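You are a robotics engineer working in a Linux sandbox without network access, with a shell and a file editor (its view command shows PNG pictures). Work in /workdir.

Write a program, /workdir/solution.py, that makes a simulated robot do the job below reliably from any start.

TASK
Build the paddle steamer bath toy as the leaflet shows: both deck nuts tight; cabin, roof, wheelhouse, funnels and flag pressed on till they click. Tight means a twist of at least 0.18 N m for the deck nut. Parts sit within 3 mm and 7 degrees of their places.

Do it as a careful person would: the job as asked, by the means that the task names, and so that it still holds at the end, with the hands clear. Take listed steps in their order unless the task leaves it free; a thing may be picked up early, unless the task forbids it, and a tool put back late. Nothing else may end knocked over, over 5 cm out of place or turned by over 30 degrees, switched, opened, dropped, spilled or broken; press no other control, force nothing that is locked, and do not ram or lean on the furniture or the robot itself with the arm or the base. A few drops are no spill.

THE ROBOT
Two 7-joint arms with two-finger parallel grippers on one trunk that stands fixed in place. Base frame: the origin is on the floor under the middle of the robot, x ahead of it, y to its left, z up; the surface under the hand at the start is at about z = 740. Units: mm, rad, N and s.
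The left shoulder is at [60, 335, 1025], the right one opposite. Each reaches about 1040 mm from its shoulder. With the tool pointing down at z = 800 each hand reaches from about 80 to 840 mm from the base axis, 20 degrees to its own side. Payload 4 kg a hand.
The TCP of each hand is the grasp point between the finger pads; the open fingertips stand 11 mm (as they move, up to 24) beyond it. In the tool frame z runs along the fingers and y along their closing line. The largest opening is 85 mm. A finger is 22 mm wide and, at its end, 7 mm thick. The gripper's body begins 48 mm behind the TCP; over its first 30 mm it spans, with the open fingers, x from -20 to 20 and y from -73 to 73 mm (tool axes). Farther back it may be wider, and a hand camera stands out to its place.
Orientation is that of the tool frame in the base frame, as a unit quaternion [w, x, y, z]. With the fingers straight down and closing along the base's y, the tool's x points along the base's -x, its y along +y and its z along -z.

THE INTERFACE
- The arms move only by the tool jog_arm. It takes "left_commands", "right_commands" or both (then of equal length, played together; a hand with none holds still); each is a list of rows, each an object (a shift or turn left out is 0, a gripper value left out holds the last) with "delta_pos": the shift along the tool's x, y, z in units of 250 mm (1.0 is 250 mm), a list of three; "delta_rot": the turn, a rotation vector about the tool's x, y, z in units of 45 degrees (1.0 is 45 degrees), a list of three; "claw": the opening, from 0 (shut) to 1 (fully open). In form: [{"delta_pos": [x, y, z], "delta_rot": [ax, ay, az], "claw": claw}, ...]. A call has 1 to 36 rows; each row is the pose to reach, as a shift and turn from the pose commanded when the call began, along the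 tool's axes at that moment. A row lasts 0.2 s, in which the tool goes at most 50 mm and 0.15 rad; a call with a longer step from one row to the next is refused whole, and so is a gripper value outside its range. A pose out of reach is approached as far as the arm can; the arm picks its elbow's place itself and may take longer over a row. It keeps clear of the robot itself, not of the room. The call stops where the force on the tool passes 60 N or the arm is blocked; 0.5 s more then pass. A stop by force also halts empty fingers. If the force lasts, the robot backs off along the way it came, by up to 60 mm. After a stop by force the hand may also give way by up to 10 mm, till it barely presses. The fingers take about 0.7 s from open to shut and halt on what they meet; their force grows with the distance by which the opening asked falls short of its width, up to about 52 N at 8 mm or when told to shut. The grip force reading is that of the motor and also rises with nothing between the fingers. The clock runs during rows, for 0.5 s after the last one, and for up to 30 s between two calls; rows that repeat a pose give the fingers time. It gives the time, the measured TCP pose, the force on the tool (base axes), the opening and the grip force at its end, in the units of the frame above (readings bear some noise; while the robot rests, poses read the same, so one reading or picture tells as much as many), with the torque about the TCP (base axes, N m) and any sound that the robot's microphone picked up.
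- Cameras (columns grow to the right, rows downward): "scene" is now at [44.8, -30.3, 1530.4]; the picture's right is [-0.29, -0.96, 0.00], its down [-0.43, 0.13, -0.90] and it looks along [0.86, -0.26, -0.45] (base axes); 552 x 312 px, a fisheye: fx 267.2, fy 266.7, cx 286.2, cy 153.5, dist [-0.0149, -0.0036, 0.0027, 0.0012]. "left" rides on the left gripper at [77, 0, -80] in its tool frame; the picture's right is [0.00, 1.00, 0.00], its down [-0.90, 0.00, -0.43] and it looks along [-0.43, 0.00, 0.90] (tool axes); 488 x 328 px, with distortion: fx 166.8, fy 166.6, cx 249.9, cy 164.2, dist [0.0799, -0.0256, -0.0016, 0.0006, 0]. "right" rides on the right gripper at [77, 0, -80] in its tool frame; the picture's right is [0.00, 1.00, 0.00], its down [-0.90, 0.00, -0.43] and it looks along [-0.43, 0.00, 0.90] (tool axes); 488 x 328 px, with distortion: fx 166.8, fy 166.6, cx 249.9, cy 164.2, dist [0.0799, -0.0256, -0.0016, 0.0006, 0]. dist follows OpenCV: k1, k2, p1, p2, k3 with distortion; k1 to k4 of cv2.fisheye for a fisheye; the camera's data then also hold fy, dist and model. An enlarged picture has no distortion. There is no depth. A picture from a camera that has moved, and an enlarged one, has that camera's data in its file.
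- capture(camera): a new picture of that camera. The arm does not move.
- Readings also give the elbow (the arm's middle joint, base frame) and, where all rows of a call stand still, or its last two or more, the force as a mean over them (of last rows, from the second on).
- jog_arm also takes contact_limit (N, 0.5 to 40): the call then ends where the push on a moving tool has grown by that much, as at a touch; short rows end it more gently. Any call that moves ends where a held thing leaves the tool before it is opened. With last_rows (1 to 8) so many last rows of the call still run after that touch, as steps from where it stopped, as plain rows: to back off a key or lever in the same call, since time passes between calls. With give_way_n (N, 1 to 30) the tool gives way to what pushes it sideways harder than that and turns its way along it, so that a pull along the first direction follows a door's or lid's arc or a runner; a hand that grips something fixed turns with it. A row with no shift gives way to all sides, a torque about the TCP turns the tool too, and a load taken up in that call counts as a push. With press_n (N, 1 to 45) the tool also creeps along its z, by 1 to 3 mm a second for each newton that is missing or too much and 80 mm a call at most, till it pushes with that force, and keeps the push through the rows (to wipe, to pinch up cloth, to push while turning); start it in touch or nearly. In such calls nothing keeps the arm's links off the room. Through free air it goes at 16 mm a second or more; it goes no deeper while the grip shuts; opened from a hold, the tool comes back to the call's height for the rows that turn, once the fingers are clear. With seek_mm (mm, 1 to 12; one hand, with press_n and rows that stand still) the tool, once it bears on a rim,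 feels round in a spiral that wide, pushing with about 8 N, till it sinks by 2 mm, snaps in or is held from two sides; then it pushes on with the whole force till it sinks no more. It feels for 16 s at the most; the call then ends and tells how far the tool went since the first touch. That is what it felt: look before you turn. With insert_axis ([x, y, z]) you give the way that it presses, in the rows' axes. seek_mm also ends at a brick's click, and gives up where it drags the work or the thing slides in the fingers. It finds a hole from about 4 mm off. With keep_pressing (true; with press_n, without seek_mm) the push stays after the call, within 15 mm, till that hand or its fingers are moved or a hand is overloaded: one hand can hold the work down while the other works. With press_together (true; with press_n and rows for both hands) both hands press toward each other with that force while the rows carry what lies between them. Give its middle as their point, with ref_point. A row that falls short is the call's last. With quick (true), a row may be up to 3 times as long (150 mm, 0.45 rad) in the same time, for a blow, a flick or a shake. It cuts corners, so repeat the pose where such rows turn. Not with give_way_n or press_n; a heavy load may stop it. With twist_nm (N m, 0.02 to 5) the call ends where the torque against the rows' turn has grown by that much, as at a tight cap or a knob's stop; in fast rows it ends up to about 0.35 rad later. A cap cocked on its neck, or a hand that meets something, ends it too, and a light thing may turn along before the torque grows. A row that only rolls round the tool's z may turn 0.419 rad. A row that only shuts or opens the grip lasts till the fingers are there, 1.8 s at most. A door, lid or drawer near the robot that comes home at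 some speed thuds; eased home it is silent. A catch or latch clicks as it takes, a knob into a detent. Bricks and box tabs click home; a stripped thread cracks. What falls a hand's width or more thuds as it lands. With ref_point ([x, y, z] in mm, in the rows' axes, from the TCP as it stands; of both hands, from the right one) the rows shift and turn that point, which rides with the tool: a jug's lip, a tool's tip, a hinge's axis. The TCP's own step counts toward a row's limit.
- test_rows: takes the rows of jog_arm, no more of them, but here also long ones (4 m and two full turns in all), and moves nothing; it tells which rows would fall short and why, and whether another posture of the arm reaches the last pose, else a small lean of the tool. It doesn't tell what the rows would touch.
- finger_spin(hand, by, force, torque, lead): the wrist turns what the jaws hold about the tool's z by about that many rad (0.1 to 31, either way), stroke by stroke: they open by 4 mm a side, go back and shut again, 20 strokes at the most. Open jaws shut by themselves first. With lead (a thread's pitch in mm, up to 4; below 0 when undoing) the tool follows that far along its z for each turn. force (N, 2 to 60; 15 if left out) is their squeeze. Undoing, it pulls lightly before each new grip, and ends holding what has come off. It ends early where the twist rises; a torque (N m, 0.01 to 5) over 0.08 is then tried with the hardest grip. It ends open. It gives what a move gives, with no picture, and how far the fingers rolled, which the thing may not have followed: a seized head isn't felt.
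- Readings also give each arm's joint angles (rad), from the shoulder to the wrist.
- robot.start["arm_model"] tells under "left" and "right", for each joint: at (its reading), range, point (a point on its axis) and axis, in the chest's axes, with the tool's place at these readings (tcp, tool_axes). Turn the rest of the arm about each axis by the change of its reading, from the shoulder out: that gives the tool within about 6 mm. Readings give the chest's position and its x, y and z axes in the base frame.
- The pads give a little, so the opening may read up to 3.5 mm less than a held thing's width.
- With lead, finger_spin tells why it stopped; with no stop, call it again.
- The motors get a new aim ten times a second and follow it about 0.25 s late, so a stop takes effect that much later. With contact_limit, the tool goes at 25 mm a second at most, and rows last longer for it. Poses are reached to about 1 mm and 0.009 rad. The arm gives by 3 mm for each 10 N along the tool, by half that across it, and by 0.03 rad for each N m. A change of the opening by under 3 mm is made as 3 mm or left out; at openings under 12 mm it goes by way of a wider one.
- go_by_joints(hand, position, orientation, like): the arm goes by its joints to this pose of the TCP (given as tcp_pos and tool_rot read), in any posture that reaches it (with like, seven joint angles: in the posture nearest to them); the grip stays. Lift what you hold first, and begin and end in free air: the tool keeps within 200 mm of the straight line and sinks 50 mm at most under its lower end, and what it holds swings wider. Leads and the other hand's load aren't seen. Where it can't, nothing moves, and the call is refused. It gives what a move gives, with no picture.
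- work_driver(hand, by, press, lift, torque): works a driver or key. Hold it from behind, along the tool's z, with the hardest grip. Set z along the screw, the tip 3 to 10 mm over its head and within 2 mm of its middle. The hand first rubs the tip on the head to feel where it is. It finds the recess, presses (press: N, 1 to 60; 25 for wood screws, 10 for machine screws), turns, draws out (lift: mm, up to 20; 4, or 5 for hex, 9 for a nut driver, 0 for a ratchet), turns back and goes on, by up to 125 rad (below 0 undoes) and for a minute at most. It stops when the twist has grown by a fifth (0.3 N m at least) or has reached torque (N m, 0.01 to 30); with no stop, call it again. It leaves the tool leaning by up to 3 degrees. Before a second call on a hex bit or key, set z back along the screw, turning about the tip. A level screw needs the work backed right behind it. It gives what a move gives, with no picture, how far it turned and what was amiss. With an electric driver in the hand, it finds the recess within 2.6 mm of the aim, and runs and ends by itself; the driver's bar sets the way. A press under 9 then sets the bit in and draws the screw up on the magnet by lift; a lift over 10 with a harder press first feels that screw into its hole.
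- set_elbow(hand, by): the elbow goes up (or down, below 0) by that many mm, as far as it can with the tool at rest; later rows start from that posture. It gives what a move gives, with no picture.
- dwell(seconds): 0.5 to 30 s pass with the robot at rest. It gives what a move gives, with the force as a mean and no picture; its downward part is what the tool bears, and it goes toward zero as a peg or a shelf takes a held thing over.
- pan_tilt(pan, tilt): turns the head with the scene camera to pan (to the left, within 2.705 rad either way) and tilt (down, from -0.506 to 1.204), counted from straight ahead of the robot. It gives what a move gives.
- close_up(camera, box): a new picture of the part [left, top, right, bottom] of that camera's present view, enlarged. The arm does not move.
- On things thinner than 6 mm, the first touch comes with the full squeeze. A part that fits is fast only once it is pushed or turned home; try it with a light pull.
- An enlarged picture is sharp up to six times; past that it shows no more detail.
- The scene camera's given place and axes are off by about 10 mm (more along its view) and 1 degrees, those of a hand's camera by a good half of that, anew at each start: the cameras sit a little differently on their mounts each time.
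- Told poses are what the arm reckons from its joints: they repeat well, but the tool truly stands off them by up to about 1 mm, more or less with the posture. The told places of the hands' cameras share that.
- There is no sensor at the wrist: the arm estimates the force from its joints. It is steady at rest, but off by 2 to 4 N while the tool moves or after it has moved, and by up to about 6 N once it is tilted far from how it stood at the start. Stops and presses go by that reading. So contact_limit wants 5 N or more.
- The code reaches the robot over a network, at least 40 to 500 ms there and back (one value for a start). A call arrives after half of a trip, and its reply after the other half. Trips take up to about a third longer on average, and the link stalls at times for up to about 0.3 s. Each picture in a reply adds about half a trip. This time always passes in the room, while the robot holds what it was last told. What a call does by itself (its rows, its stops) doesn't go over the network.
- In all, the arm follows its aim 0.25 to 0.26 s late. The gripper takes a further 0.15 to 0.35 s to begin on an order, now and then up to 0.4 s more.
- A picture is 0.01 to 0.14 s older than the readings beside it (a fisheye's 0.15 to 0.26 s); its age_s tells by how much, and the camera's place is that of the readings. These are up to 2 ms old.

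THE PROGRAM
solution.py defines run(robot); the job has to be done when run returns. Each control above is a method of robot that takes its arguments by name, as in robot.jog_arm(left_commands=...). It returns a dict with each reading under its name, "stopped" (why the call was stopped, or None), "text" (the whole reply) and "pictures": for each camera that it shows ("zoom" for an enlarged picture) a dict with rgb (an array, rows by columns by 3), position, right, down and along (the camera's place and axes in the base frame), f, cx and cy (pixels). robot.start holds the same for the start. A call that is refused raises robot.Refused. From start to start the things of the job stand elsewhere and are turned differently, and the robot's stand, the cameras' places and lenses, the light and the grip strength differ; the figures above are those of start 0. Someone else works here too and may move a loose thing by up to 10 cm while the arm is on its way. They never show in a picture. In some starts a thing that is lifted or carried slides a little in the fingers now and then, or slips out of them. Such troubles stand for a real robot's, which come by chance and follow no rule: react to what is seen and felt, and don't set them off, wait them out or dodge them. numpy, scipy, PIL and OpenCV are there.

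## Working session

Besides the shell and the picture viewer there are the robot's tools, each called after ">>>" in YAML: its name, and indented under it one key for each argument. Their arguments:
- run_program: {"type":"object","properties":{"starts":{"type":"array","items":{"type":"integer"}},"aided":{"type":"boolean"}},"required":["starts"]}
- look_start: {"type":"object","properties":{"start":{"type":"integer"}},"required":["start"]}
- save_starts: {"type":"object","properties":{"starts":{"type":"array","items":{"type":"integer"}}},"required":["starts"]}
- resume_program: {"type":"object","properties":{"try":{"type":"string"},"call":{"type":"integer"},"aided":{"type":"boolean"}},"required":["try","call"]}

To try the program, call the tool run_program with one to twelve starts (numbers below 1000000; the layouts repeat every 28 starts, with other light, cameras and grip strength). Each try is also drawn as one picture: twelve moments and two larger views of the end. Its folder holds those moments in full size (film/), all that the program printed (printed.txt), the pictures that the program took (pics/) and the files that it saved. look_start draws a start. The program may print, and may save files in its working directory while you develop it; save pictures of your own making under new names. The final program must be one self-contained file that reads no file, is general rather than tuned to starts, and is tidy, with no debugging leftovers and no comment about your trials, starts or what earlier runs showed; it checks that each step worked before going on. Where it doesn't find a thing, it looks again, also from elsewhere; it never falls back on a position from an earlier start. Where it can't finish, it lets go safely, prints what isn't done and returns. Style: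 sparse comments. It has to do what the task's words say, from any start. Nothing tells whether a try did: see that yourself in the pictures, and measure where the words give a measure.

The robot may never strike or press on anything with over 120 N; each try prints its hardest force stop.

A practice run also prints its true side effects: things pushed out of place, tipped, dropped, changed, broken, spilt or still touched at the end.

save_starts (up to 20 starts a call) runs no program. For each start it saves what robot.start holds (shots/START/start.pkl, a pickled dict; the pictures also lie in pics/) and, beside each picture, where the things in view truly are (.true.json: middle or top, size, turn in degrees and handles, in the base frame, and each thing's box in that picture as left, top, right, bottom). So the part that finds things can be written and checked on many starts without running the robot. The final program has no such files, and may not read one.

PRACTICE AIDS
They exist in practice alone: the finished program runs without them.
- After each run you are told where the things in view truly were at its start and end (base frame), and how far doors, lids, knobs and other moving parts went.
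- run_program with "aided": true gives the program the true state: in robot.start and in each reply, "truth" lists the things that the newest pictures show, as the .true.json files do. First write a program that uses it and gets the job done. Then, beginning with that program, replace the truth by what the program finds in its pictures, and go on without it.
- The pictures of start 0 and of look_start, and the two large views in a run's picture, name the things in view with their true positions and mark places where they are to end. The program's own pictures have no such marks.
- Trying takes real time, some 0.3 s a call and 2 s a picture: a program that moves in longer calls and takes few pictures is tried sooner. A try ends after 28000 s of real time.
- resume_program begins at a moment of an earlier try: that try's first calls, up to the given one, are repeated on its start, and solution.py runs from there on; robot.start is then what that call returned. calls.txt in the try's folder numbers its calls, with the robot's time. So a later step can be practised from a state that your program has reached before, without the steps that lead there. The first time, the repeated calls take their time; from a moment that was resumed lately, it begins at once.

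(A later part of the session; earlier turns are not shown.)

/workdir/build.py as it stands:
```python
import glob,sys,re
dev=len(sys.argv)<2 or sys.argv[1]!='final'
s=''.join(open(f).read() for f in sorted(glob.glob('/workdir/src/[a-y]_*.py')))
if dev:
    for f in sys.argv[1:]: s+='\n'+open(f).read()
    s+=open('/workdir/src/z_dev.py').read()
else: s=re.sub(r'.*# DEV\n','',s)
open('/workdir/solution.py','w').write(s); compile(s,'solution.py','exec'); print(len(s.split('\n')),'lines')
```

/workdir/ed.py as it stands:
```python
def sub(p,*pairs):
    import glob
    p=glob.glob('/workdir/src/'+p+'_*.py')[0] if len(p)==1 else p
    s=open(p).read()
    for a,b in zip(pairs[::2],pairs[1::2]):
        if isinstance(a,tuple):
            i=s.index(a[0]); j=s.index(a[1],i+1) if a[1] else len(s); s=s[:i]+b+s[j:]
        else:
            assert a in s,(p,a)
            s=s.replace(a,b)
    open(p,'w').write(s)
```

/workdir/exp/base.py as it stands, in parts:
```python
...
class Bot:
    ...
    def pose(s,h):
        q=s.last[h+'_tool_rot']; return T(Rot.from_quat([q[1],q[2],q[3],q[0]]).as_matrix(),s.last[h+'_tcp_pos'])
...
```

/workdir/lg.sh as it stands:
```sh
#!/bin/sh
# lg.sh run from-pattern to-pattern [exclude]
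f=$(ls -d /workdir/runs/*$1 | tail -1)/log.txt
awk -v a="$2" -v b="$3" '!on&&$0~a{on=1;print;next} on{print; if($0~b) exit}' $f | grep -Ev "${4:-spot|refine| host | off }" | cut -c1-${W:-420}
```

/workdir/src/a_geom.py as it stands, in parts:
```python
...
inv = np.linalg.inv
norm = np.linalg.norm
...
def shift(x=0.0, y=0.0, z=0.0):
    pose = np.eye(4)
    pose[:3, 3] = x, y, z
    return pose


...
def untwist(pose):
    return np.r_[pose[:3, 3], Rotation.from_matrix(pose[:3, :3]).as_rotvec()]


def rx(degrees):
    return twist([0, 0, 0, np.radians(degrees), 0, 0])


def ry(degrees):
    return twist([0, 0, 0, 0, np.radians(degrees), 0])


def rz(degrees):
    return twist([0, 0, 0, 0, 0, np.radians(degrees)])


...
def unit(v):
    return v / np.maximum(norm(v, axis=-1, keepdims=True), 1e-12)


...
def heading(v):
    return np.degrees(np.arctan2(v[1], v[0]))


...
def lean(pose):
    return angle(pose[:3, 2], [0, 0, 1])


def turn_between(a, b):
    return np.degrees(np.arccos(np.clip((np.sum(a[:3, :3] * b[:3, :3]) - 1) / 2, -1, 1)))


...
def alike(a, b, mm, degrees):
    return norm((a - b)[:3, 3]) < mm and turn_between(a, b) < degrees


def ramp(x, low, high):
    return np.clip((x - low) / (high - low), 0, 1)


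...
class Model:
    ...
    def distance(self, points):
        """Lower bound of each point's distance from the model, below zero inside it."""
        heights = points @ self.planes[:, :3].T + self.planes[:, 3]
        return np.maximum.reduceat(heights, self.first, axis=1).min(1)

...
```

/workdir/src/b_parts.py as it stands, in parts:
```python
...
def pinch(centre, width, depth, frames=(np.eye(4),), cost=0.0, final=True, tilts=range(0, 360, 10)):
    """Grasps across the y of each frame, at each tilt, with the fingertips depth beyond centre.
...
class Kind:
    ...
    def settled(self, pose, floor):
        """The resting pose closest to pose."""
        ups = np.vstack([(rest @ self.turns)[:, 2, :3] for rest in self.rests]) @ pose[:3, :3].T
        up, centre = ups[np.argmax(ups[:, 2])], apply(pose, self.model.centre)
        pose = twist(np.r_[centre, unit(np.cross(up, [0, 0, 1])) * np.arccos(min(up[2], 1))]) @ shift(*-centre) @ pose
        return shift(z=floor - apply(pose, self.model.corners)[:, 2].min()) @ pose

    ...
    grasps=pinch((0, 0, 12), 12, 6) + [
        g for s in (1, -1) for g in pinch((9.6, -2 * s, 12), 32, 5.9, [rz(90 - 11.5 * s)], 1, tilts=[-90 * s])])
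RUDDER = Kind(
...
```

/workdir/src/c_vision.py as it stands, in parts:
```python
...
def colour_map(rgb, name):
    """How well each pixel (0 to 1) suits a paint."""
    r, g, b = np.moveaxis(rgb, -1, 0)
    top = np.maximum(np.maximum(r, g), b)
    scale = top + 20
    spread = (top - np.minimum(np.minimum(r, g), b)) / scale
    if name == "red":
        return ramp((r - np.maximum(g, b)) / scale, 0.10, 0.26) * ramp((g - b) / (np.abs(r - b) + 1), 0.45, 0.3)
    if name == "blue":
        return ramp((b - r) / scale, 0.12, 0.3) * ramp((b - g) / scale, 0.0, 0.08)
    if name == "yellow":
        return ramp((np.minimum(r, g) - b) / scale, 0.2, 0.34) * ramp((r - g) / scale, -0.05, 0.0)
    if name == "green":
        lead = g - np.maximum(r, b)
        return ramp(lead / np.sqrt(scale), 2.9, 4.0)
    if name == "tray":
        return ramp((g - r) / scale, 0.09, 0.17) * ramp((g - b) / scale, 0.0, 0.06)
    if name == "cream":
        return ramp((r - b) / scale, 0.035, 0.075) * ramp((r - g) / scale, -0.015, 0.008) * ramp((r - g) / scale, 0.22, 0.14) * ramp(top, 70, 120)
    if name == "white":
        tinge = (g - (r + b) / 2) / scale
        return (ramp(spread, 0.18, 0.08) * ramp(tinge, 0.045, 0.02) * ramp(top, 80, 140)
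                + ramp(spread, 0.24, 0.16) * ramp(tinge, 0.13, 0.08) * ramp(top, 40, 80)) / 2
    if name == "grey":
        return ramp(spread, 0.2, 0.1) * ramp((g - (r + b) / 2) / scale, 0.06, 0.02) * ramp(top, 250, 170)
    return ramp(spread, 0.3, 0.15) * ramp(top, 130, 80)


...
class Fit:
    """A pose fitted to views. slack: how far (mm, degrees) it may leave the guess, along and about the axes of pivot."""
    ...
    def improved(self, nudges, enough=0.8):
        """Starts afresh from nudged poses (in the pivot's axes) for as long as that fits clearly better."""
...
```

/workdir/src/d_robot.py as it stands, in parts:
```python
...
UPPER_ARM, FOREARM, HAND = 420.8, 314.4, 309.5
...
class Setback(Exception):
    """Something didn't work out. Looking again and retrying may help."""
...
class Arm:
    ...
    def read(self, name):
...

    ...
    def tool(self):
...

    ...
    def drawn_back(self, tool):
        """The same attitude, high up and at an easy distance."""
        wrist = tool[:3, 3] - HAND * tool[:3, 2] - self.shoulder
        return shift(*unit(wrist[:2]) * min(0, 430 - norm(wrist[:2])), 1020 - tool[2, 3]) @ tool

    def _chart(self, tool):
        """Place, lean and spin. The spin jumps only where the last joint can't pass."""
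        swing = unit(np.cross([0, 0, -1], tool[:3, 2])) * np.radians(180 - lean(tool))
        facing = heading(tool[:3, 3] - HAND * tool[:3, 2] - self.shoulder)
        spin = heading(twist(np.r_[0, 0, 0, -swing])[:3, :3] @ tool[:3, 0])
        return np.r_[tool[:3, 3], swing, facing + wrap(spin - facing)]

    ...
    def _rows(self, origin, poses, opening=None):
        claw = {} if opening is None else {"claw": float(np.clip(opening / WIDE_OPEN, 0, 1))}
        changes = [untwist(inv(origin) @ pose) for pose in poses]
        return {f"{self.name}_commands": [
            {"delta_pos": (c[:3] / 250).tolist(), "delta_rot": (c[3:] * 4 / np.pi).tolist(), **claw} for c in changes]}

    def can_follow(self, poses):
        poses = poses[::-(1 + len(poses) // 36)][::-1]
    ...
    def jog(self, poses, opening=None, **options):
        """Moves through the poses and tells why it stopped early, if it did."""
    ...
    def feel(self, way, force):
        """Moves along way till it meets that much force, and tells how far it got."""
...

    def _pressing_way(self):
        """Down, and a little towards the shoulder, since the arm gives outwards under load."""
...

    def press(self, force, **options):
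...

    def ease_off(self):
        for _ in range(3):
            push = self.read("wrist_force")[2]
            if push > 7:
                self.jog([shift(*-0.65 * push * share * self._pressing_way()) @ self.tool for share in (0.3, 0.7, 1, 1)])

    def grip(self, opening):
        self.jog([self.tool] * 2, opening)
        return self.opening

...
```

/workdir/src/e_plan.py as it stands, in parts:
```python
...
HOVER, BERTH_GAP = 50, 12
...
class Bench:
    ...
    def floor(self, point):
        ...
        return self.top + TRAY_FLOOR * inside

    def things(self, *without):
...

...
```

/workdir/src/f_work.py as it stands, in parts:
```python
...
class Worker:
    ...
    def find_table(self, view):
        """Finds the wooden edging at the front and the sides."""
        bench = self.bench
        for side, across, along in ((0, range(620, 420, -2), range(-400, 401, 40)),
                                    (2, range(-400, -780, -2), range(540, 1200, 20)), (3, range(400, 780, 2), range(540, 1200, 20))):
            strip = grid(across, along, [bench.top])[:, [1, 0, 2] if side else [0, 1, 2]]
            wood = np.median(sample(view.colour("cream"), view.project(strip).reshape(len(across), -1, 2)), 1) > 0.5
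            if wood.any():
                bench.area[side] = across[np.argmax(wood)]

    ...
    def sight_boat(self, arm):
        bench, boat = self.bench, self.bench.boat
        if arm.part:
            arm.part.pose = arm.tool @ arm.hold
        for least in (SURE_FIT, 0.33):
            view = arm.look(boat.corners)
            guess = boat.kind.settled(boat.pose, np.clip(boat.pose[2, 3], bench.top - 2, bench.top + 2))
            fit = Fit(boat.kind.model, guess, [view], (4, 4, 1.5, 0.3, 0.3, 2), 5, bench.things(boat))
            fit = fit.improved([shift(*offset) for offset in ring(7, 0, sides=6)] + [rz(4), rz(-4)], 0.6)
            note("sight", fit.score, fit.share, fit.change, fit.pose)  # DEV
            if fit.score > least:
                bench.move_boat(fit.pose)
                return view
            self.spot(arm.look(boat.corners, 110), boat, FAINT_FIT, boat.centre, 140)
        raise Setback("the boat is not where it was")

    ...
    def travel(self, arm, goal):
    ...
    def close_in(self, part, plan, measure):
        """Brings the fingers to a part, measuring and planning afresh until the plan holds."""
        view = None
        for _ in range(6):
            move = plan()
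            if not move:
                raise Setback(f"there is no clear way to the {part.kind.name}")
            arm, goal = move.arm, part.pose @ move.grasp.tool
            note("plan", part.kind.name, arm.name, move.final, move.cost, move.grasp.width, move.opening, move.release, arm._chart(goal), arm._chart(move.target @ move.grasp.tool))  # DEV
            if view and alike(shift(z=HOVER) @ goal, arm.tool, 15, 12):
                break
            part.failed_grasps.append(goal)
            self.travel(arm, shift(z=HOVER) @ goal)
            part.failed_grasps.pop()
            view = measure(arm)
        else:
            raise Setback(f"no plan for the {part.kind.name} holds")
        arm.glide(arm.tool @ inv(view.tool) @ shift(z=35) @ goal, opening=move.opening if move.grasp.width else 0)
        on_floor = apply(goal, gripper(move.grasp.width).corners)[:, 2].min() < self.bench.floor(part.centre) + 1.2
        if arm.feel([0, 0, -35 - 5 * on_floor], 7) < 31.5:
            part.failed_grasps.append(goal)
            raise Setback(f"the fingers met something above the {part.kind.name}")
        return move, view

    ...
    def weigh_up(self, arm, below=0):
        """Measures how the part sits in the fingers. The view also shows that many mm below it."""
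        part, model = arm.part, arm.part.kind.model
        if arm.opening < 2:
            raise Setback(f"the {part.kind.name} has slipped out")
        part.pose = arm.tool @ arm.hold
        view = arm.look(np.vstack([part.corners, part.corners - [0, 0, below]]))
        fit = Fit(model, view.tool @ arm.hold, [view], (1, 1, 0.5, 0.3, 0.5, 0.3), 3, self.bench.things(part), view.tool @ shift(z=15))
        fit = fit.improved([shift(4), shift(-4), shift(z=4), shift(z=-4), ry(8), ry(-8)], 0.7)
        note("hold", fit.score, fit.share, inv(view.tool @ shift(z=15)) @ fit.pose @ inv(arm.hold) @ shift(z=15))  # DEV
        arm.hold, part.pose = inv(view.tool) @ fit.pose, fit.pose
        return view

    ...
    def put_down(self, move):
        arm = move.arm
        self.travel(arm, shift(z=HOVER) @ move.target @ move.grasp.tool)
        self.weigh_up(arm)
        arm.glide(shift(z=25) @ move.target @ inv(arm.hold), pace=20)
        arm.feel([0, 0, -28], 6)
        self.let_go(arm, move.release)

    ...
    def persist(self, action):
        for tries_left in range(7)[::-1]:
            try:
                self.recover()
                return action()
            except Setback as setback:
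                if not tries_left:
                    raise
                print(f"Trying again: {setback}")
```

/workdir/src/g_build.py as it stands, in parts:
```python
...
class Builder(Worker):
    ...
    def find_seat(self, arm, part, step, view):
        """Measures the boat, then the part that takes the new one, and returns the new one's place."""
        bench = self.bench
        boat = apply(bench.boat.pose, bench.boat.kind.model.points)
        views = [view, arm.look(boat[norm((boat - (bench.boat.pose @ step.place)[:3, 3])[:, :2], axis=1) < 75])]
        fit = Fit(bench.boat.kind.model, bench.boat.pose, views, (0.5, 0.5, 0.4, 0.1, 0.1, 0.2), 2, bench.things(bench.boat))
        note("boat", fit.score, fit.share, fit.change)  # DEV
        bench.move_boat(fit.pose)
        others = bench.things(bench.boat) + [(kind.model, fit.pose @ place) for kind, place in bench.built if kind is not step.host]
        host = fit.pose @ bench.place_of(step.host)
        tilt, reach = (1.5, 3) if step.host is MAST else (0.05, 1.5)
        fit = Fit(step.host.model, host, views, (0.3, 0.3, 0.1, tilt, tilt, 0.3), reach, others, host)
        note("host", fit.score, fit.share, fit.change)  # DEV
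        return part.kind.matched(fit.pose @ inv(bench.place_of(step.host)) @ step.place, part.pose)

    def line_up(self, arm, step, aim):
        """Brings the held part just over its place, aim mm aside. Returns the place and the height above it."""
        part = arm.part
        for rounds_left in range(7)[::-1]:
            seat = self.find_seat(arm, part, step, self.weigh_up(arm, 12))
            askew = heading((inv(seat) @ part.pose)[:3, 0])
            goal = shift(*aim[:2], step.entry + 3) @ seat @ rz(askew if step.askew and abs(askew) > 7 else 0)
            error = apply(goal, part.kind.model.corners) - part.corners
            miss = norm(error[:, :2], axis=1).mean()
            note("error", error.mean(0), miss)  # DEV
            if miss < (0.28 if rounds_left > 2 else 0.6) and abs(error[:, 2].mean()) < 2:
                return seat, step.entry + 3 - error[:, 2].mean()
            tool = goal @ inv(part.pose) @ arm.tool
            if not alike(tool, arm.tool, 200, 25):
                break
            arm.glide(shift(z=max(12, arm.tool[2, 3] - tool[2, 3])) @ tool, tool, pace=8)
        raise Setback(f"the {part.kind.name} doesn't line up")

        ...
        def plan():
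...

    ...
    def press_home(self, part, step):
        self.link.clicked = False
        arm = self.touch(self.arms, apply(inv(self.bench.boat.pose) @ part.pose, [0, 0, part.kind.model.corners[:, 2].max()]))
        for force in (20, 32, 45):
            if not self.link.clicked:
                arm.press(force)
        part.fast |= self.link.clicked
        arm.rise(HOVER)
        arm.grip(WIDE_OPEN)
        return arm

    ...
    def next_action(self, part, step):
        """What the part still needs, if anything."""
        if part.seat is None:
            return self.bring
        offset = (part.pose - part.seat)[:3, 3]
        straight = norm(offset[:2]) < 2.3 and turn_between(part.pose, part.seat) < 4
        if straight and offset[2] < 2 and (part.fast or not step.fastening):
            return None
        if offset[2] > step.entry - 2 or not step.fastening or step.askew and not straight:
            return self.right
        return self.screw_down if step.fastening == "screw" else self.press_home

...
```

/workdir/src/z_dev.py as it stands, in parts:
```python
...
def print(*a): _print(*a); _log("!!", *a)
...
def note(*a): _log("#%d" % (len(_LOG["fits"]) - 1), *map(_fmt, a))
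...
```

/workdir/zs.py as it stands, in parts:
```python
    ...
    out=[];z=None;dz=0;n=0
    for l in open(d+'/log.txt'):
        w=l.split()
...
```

View /workdir/pics/m.png

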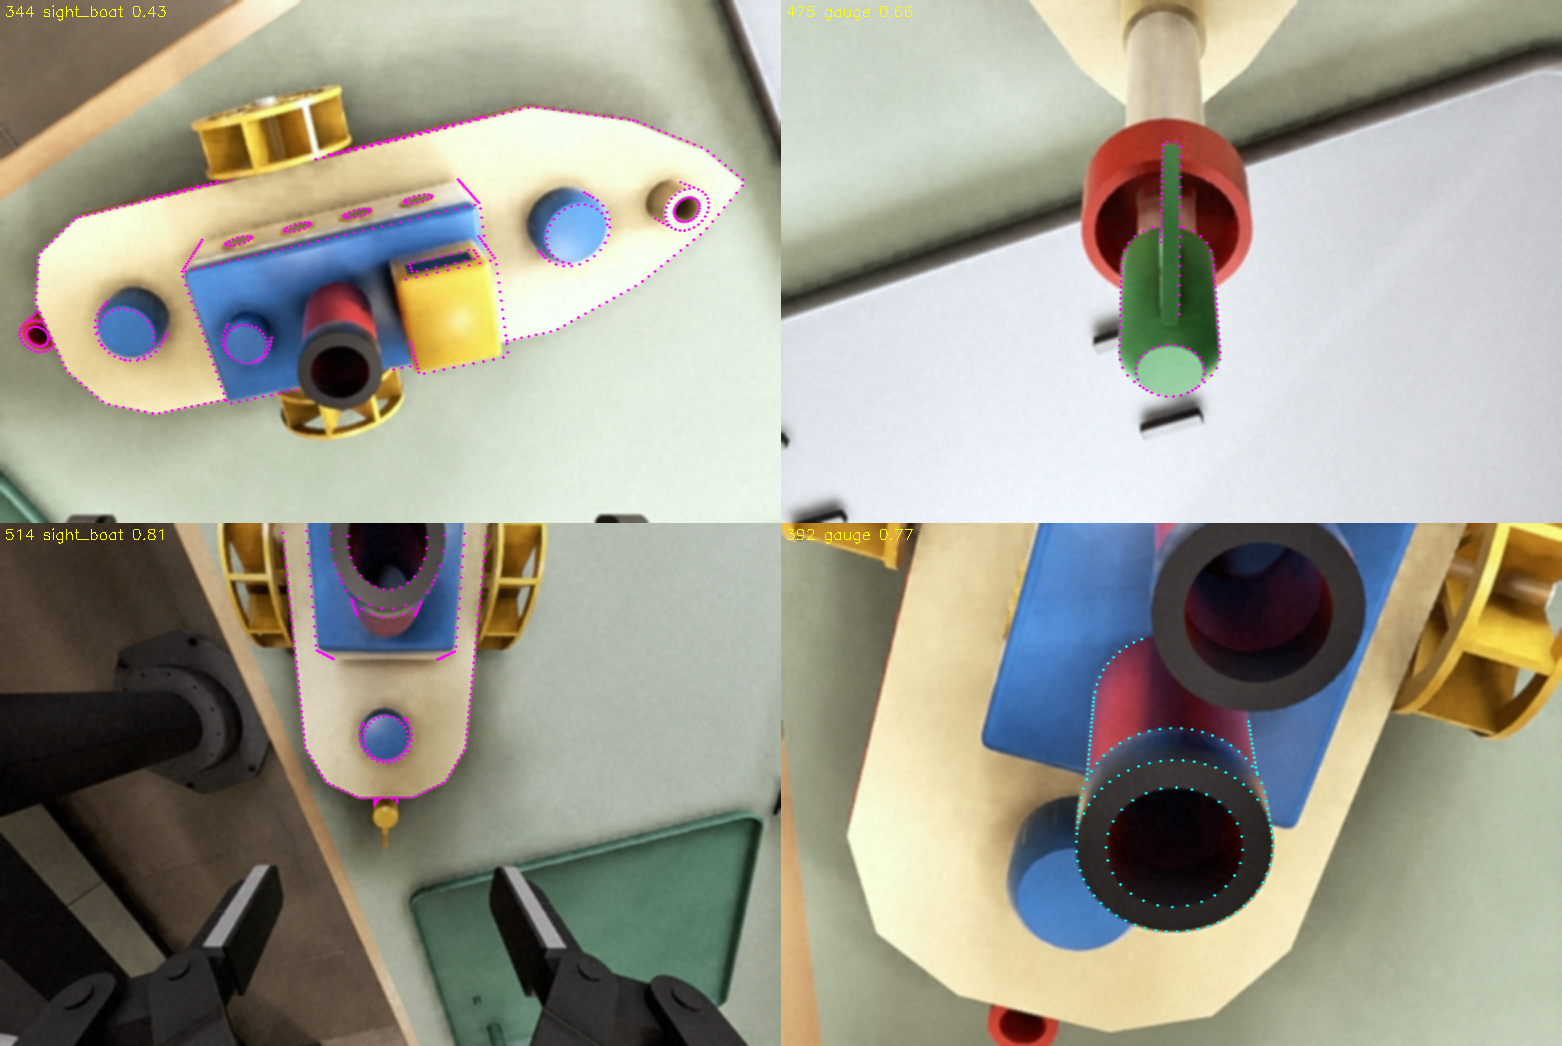

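```bash
cd /workdir && cat > st.py <<'E'
"""st.py RUNPREFIX: one compact line per start"""
import sys,glob,re
import numpy as np
for d in sorted(glob.glob('runs/'+sys.argv[1]+'*'),key=lambda d:int(d.split('start')[-1])):
    out=[];res='';n=0
    for l in open(d+'/log.txt'):
        w=l.split()
        if len(w)<2: continue
        if w[1]=='ACTION':
            out.append(('| '+w[-2][:4] if w[2]=='bring' else w[2][:2]))
        if w[1]=='plan': pl=l
        if w[1]=='off' and ' False ' in pl: out.append('stage')
        if w[1]=='SOUGHT': out.append('S'+w[-1])
        if w[1]=='hold':
            v=[float(x) for x in re.findall(r'-?\d+\.\d+',l)]
            if np.linalg.norm(v[2:5])>2 or np.linalg.norm(v[5:])>3 or v[0]<.35: out.append('H%s(%.2f %.0fmm %.0fd)'%(w[0],v[0],np.linalg.norm(v[2:5]),np.linalg.norm(v[5:])))
        if 'heard' in l: out.append(l.split('heard: ')[1].split('|')[0].strip()[:12].replace('snap','*')+''.join(re.findall(r'press_n=(\d+)',l)))
        if w[0]=='test': out.append('T')
        if w[0]=='!!': out.append('['+l[3:].strip().replace('Trying again: ','').replace('the ','')[:60]+']')
        if 'Error' in l: out.append(l.strip())
    print(d.split('start')[-1],'L%d'%(int(d.split('start')[-1])%28),' '.join(out).replace('| bloc | axle | deck | nut sc | nut sc ','..'))
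E
python3 st.py 020 | cut -c1-330
```

```text
64 L8 | bloc | axle T | deck | nut sc | nut sc | cabi stage H#229(0.34 2mm 0d) pr *32 | roof pr *32 | whee H#299(0.77 2mm 1d) *20 | funn pr *20 | funn pr *32 | mast | bask | flag [fingers missed flag] | flag [fingers missed flag] | flag T [fingers missed flag] | flag [fingers missed flag] | flag T [fingers missed flag] | flag [f
65 L9 ..| cabi stage pr *32 | roof pr *45 | whee S1.99 pr *32 | funn pr *32 | funn pr *20 | mast | bask | flag [fingers missed flag] | flag T [fingers missed flag] | flag [fingers missed flag] | flag [no plan for flag holds] | flag [no plan for flag holds] | flag [no plan for flag holds] | flag [Stopped: no plan for flag holds. 
66 L10 ..| cabi stage H#218(0.49 3mm 1d) *20 | roof pr *45 | whee pr *32 | funn pr *20 | funn pr *32 | mast | bask | flag *20 | rudd T ri [The steamer is built.]
67 L11 ..| cabi stage T pr *45 | roof T H#278(0.76 4mm 0d) pr *32 | whee *20 | funn *20 | funn T T [go_by_joints was refused: it found no way there; nothing mov] | funn T [go_by_joints was refused: it found no way there; nothing mov] | funn T [go_by_joints was refused: it found no way there; nothing mov] | funn T [go_by_joints w
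68 L12 | bloc | axle | deck | nut sc | nut T sc T | cabi stage pr *32 | roof pr *32 | whee *20 | funn pr *20 | funn stage pr *20 | mast [mast doesn't line up] | mast T [go_by_joints was refused: it found no way there; nothing mov] | mast T [go_by_joints was refused: it found no way there; nothing mov] | mast T [go_by_joints was 
```

```bash
cd /workdir && grep -B32 -m1 "no plan" runs/020_start65/log.txt | grep -E "plan|spot|refine" | cut -c1-170 | tail -13; W=170 sh lg.sh 020_start66 "ACTION bring cabin" "LEFT" "xxx" | grep -E "plan|hold|off|TOUCH" | head -12;  W=170 sh lg.sh 020_start67 "ACTION bring cabin roof" "LEFT" "xxx" | grep -E "plan|hold|off|TOUCH" | head -7
```

```text
#491 plan flag right True 9.22 32 46 46 [655.2 -341.1 767.3 0.00 0.00 0.00 165.9] [589.8 110.2 883.4 -0.85 -1.33 -0.00 -32.5]
#493 spot flag 0.66 1.00 <670.2 -333.9 750.3 h -101.4 92.2 168.1>
#495 refine flag 0.62 <670.1 -333.8 750.2 h -101.7 90.0 168.3> 0.67 <670.5 -333.9 750.0 h -101.0 93.3 168.3>
#495 plan flag right True 7.55 32 46 46 [656.3 -341.0 767.4 0.00 -0.00 0.00 -11.66] [585.6 107.2 883.4 -0.48 -1.50 -0.00 162.5]
#496 spot flag 0.65 1.00 <668.8 -334.3 749.7 h -104.3 88.9 165.9>
#498 refine flag 0.65 <668.9 -334.3 749.9 h -104.0 89.9 166.0> 0.65 <668.3 -334.2 748.7 h -104.5 88.4 165.8>
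#498 plan flag right True 9.22 32 46 46 [654.9 -340.9 767.2 0.00 0.00 0.00 166.0] [589.8 110.2 883.4 -0.85 -1.33 -0.00 -32.5]
#499 spot flag 0.67 1.00 <670.4 -334.1 750.3 h -101.5 92.1 168.1>
#501 refine flag 0.64 <670.3 -334.0 750.2 h -101.6 90.0 168.4> 0.67 <670.6 -334.1 750.1 h -101.1 93.1 168.2>
#501 plan flag right True 7.55 32 46 46 [656.5 -341.2 767.5 0.00 -0.00 0.00 -11.61] [585.6 107.2 883.4 -0.48 -1.50 -0.00 162.5]
#502 spot flag 0.66 1.00 <668.7 -334.5 749.7 h -104.4 88.8 165.9>
#504 refine flag 0.65 <668.8 -334.5 749.9 h -104.1 90.0 165.9> 0.67 <668.1 -334.4 748.5 h -104.5 88.4 165.8>
!! Trying again: no plan for the flag holds
#205 plan cabin right True 1.68 52 66.0 66 [787.1 -308.1 774.4 0.01 -0.02 0.00 90.3] [596.3 -13.67 818.1 0.00 0.00 0.00 73.2]
#214 plan cabin right False 7.11 54 68.0 68 [786.1 -307.6 776.1 -0.00 -0.14 -0.00 89.7] [752.8 -148.8 771.9 -0.10 -0.10 -0.00 45.0]
#216 off <0.4 0.5 -1.2 r -0.1 0.2 -0.0>
#218 hold 0.49 0.96 <1.3 -1.6 -2.8 r -0.1 -0.6 0.1>
  c284 jog r contact=6 752.8 -151.5 774.6 F -1 -2 2 o 52.9 52 TOUCH
#225 plan cabin right True 0.39 52 66.0 66 [753.0 -151.1 770.4 0.00 -0.00 0.00 44.5] [596.3 -13.67 818.1 0.00 0.00 0.00 73.2]
#231 plan cabin right True 0.39 52 66.0 66 [753.1 -151.1 770.3 -0.00 -0.00 -0.00 44.5] [596.3 -13.67 818.1 0.00 0.00 0.00 73.2]
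#233 off <-0.1 0.6 0.4 r -0.0 0.0 0.2>
#235 hold 0.73 0.92 <-0.1 0.2 0.2 r -0.0 0.2 0.1>
#238 hold 0.67 0.92 <0.0 0.0 -0.0 r -0.0 -0.2 0.1>
#241 hold 0.72 0.92 <-0.1 -0.0 0.1 r -0.0 -0.0 0.0>
#266 plan cabin roof right True 0.52 52 66 66 [704.4 -304.5 765.7 -0.17 -0.01 -0.00 -90.4] [632.8 -15.23 839.6 -0.17 -0.03 -0.00 -79.7]
#273 plan cabin roof right True 0.08 52 66 66 [704.8 -304.3 766.2 -0.17 -0.00 -0.00 -90.2] [632.8 -15.23 839.6 -0.17 -0.03 -0.00 -79.7]
#275 off <0.6 0.8 -2.2 r -0.0 0.2 -0.1>
#278 hold 0.76 0.94 <-0.5 0.6 4.3 r -0.0 0.1 0.2>
#281 hold 0.83 0.93 <0.1 -0.0 -0.2 r 0.0 0.1 -0.0>
#284 hold 0.81 0.93 <0.0 -0.0 -0.1 r 0.0 0.1 -0.0>
```

```bash
cd /workdir && W=200 sh lg.sh 020_start66 "ACTION bring cabin" "hold" "jog" | tail -n +3; W=200 sh lg.sh 020_start67 "ACTION bring cabin roof" "hold" "jog|plan"; S=1.1 C=3 python3 vf.py 020_start66 213 215:1 218 020_start67 272 274:1 278
```

```text
#212 spot cabin 0.72 1.00 <787.8 -307.5 744.3 h 89.7 0.3 -108.7>
#214 refine cabin 0.72 <787.8 -307.6 744.2 h 89.7 0.0 -104.3> 0.72 <787.8 -307.4 744.5 h 89.7 0.4 -108.3>
#214 plan cabin right False 7.11 54 68.0 68 [786.1 -307.6 776.1 -0.00 -0.14 -0.00 89.7] [752.8 -148.8 771.9 -0.10 -0.10 -0.00 45.0]
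#216 refine cabin 0.70 <788.1 -307.1 744.9 h 89.7 0.2 -109.7> 0.72 <788.2 -307.1 744.8 h 89.8 0.6 -123.9>
#216 off <0.4 0.5 -1.2 r -0.1 0.2 -0.0>
#218 hold 0.49 0.96 <1.3 -1.6 -2.8 r -0.1 -0.6 0.1>
#266 ACTION bring cabin roof 1083.8
   test right hand would fall short: row 17, 18, 19, 20, 21 (row 17: joint 7 at its end (1 is at the shoulder); short by 2.0 mm and 1.292 rad; another posture of the arm reaches the last pose)
  c364 go_ r 489.6 -330.9 1020.3 F 2 -0 -0 o 85.1 0 
#271 spot cabin roof 0.86 1.00 <704.8 -307.0 744.7 h -90.2 0.5 -176.1>
#273 refine cabin roof 0.87 <704.8 -307.0 744.6 h -90.2 0.0 -156.5> 0.86 <704.8 -307.1 745.1 h -90.2 0.5 161.9>
#275 refine cabin roof 0.85 <704.4 -307.1 744.0 h -90.2 0.0 -92.5> 0.85 <704.4 -307.1 744.0 h -90.2 0.1 -60.8>
#275 off <0.6 0.8 -2.2 r -0.0 0.2 -0.1>
#276 sight 0.76 0.41 [-0.33 -0.43 -0.56 0.02 -0.03 -0.03 0.39] <630.4 -3.6 741.4 h -79.7 0.0 -141.8>
#278 hold 0.76 0.94 <-0.5 0.6 4.3 r -0.0 0.1 0.2>
```

View /workdir/pics/m.png

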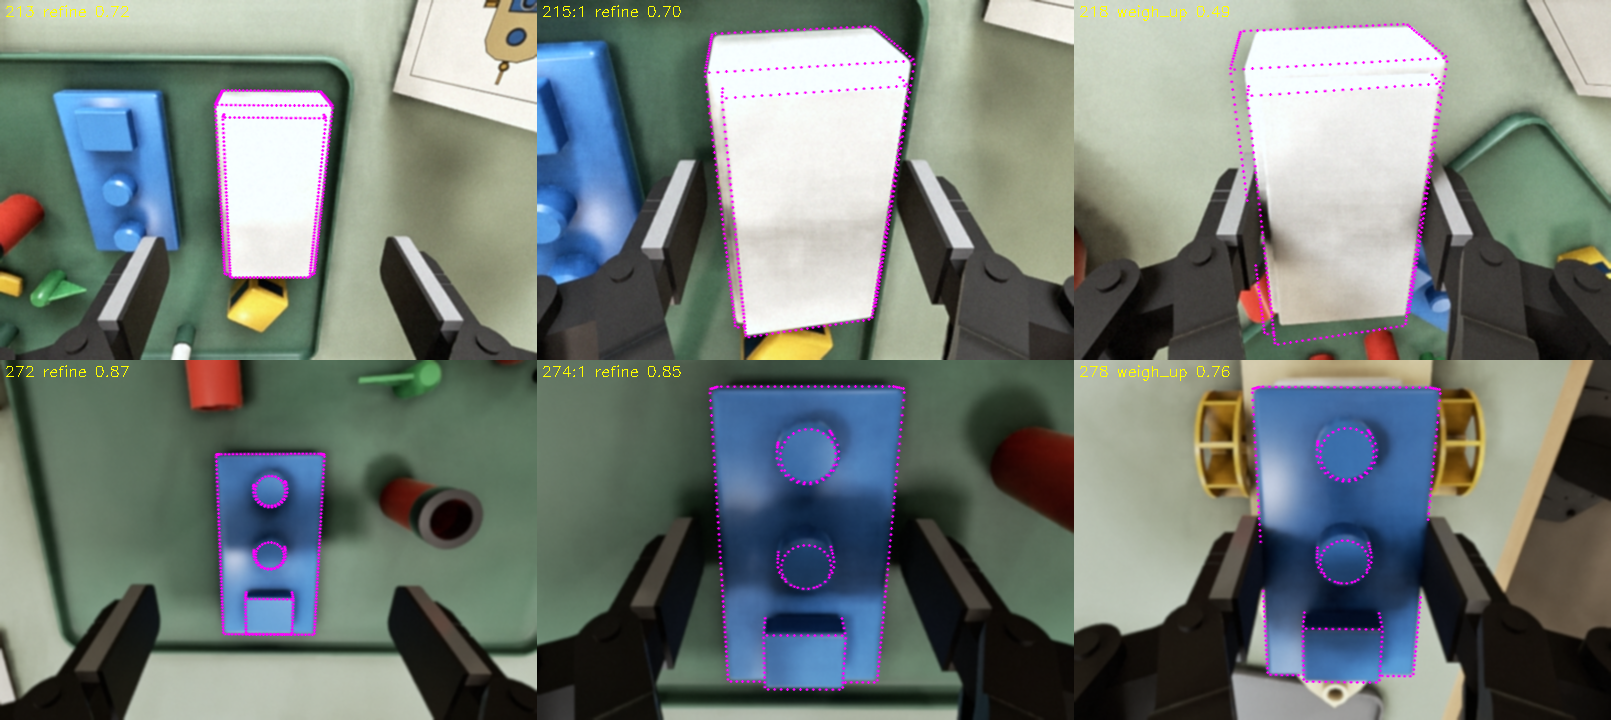

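```bash
cd /workdir && python3 - <<'E'
from ed import sub
sub('b', '''pinch((9.6, -2 * s, 12), 32, 5.9, [rz(90 - 11.5 * s)], 1, tilts=[-90 * s])''',
 '''pinch((0, 0, 12), 12, 1.4, [rz(90 - 23 * s), rz(90 - 27 * s)], 1, tilts=[-90 * s])''')
sub('c', ('''        return ramp((r - b) / scale, 0.035''','''    if name == "white":'''),
'''        warmth = ramp((r - b) / scale, 0.035, 0.075) * ramp((r - g) / scale, -0.015, 0.008) * ramp((r - g) / scale, 0.22, 0.14)
        return np.maximum(warmth * ramp(top, 70, 120), 0.65 * ramp(np.minimum(r, b), 220, 238))
''')
sub('d', ('''        """The same attitude, high up''','''    def _chart'''),
'''        """Pointing down with much the same spin, high up and at an easy distance."""
        facing = heading(tool[:3, 3] - HAND * tool[:3, 2] - self.shoulder)
        return shift(*self.shoulder) @ rz(facing) @ shift(450) @ rz(np.clip(self._chart(tool)[6] - facing, -150, 150)) @ rx(180)

''',
'''        changes = [untwist(inv(origin) @ pose) for pose in poses]
''','''        changes = [untwist(inv(origin) @ pose) for pose in poses]
        for before, change in zip(changes, changes[1:]):
            if norm((change - before)[3:]) > np.pi:
                change[3:] -= 2 * np.pi * unit(change[3:])
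''')
sub('f','-1, 2)), 1) > 0.5','-1, 2)), 1) > 0.7',
 '''            guess = boat.kind.settled(boat.pose, np.clip(boat.pose[2, 3], bench.top - 2, bench.top + 2))
            fit = Fit(boat.kind.model, guess, [view], (4, 4, 1.5, 0.3, 0.3, 2), 5, bench.things(boat))''',
 '''            fit = Fit(boat.kind.model, boat.kind.settled(boat.pose, bench.top), [view], (4, 4, 0.5, 0.2, 0.2, 2), 5, bench.things(boat))''',
 ('''        view = None
        for _ in range(6):''','''        else:
            raise Setback(f"no plan'''),
'''        view = None
        for _ in range(7):
            move = plan()
            if not move:
                raise Setback(f"there is no clear way to the {part.kind.name}")
            if view and not alike(part.pose @ move.grasp.tool, goal, np.inf, 30):
                part.failed_grasps.append(goal)
            arm, goal = move.arm, part.pose @ move.grasp.tool
            note("plan", part.kind.name, arm.name, move.final, move.cost, move.grasp.width, move.opening, move.release, arm._chart(goal), arm._chart(move.target @ move.grasp.tool))  # DEV
            if view and alike(shift(z=HOVER) @ goal, arm.tool, 15, 12):
                break
            part.failed_grasps.append(goal)
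            self.travel(arm, shift(z=HOVER) @ goal)
            part.failed_grasps.pop()
            view = measure(arm)
''','''        view = None
        for _ in range(7)''','''        view = goal = None
        for _ in range(7)''',
 'self.bench.floor(part.centre) + 1.2','self.bench.floor(part.centre) + 2.8',
 'fit = fit.improved([shift(4), shift(-4), shift(z=4), shift(z=-4), ry(8), ry(-8)], 0.7)',
 'fit = fit.improved([nudge for s in (1, -1) for nudge in (shift(4 * s), shift(z=4 * s), ry(8 * s))], 0.7)',
 '''        arm.feel([0, 0, -28], 6)
''','''        if arm.feel([0, 0, -28], 6) < 18:
            arm.press(10, seek_mm=3)
''')
sub('g','(0.5, 0.5, 0.4, 0.1, 0.1, 0.2), 2','(0.5, 0.5, 0.15, 0.05, 0.05, 0.2), 2',
 '''        for rounds_left in range(7)[::-1]:
            seat''','''        for enough in (0.28, 0.28, 0.28, 0.35, 0.45, 0.6, 0.9, 1.5):
            seat''',
 'miss < (0.28 if rounds_left > 2 else 0.6)','miss < enough',
 '''        straight = norm(offset[:2]) < 2.3 and turn_between(part.pose, part.seat) < 4
''','''        askew = inv(part.seat) @ part.pose
        straight = norm(offset[:2]) < 2.3 and lean(askew) < 5.5 and abs(heading(askew[:3, 0])) < 3.5
''',
 '''                arm.press(force)
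''','''                arm.press(force)
        if not (self.link.clicked or part.fast):
            arm.deepen(9)
''')
sub('d', ('''    def ease_off(self):''','''    def grip('''),
'''    def deepen(self, force):
        """Changes the push by about that much."""
        self.jog([shift(*0.65 * force * share * self._pressing_way()) @ self.tool for share in (0.3, 0.7, 1, 1)])

    def ease_off(self):
        for _ in range(3):
            if self.read("wrist_force")[2] > 7:
                self.deepen(-self.read("wrist_force")[2])

''')
E
python3 build.py; cat tp.sh t_plan.py
```

```text
1851 lines
python3 t_plan.py $(seq 0 13) > /tmp/a.txt 2>&1 & python3 t_plan.py $(seq 14 27) > /tmp/b.txt 2>&1; wait; cat /tmp/a.txt /tmp/b.txt
from lib import *
for k in map(int,sys.argv[1:]):
    w=true_bench(k)
    if os.environ.get('FLIP'):
        for p in w.bench.loose:
            if p.kind in (FLAG,RUDDER) and lean(p.pose)>45: p.pose=p.kind.settled(about(p.centre,rz(180))@p.pose@about(p.kind.model.centre,rx(180)),w.bench.floor(p.centre))
    pass; b=w.bench; out=[]; t0=time.time()
    try:
        B=b.berths(*w.arms)
        for p in b.in_the_way(B[0][0]): m=Planner(b,w.arms,p).off(B[0][0]); p.pose=m.target; out.append('clear '+p.kind.name)
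        m=Planner(b,w.arms,b.boat).towards([x for x in B if not b.in_the_way(x[0])]); b.boat.pose=m.target; out.append('hull %.1f'%m.cost)
    except (Setback,AttributeError) as e: out.append('HULL FAIL')
    for step in STEPS:
        part=next(p for p in b.loose if p.kind is step.kind); s=''
        try:
            for n in range(4):
                seat=b.boat.pose@step.place
                m=Planner(b,w.arms,part).towards([(seat, 0)] + [(seat @ a, 2 + turn_between(a, np.eye(4)) / 180) for a in step.askew])
                s+=' %s%.0f(%.0f>%.0f)'%(m.arm.name[0],m.cost,180-lean(part.pose@m.grasp.tool),180-lean(m.target@m.grasp.tool)); part.pose=m.target
                if m.final: break
            else: s+=' LOOP'
        except (Setback,AttributeError): s+=' FAIL'
        if n or m.cost>7.5 or 'FAIL' in s: out.append(step.kind.name.split()[-1][:6]+s)
        try:
            def touch(arms,pt,keep=()):
                sp=Part(SPOT); sp.pose=shift(*apply(b.boat.pose,pt))@shift(z=8); m=Planner(b,arms,sp,keep_off=keep).straight_to(sp.pose); t=180-lean(sp.pose@m.grasp.tool)
                if m.cost>2.5: out.append('touch %s %.0f/%.1f'%(step.kind.name[-5:],t,m.cost))
            if step.askew:
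                m=Planner(b,w.arms,part,45).straight_to(seat); t=180-lean(seat@m.grasp.tool)
                if t>1: out.append('right %.0f'%t)
            if step.fastening=='click': touch(w.arms,apply(step.place,[0,0,step.kind.model.corners[:,2].max()]))
            if step.fastening=='screw':
                far=[MAST_X,0,62] if step.place[0,3]>0 else [102,0,62]; h=w.arms[0 if apply(b.boat.pose,far)[1]>part.centre[1] else 1]
                touch([h],far,[lathe([(r, z) for r in (60, 100, 140) for z in range(80, 400, 15)]) + part.centre]); Planner(b,[h.other],part,4).straight_to(part.pose)
        except (Setback,AttributeError) as e: out.append('AFTER FAIL '+step.kind.name)
        b.attach(part,step.place)
    print(k,'%.0fs'%(time.time()-t0),' | '.join(out),flush=True)
```

```bash
cd /workdir && python3 - <<'E'
from ed import sub
sub('f','''        fit = Fit(model, view.tool @ arm.hold, [view], (1, 1, 0.5, 0.3, 0.5, 0.3), 3, self''','''        slack = (1, 1, 0.5, 0.3, 0.5, 0.3) if arm.way_back.grasp.final else (2, 2, 2, 4, 2, 4)
        fit = Fit(model, view.tool @ arm.hold, [view], slack, 3, self''')
E
python3 build.py; timeout 570 sh tp.sh | grep -E "FAIL|LOOP|Error" | cut -c1-250; grep -oh "flag [^|]*" /tmp/a.txt /tmp/b.txt | tr '\n' ' '
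```

```text
1852 lines
flag r8(11>90)  flag l9(23>90) flag r8(15>90) flag r8(15>90) flag r8(11>90)  flag r10(11>90) flag r8(11>90)  flag r11(0>0) r7(15>90)  flag r12(0>0) r7(11>90)  flag r12(0>0) r7(11>90) 
```

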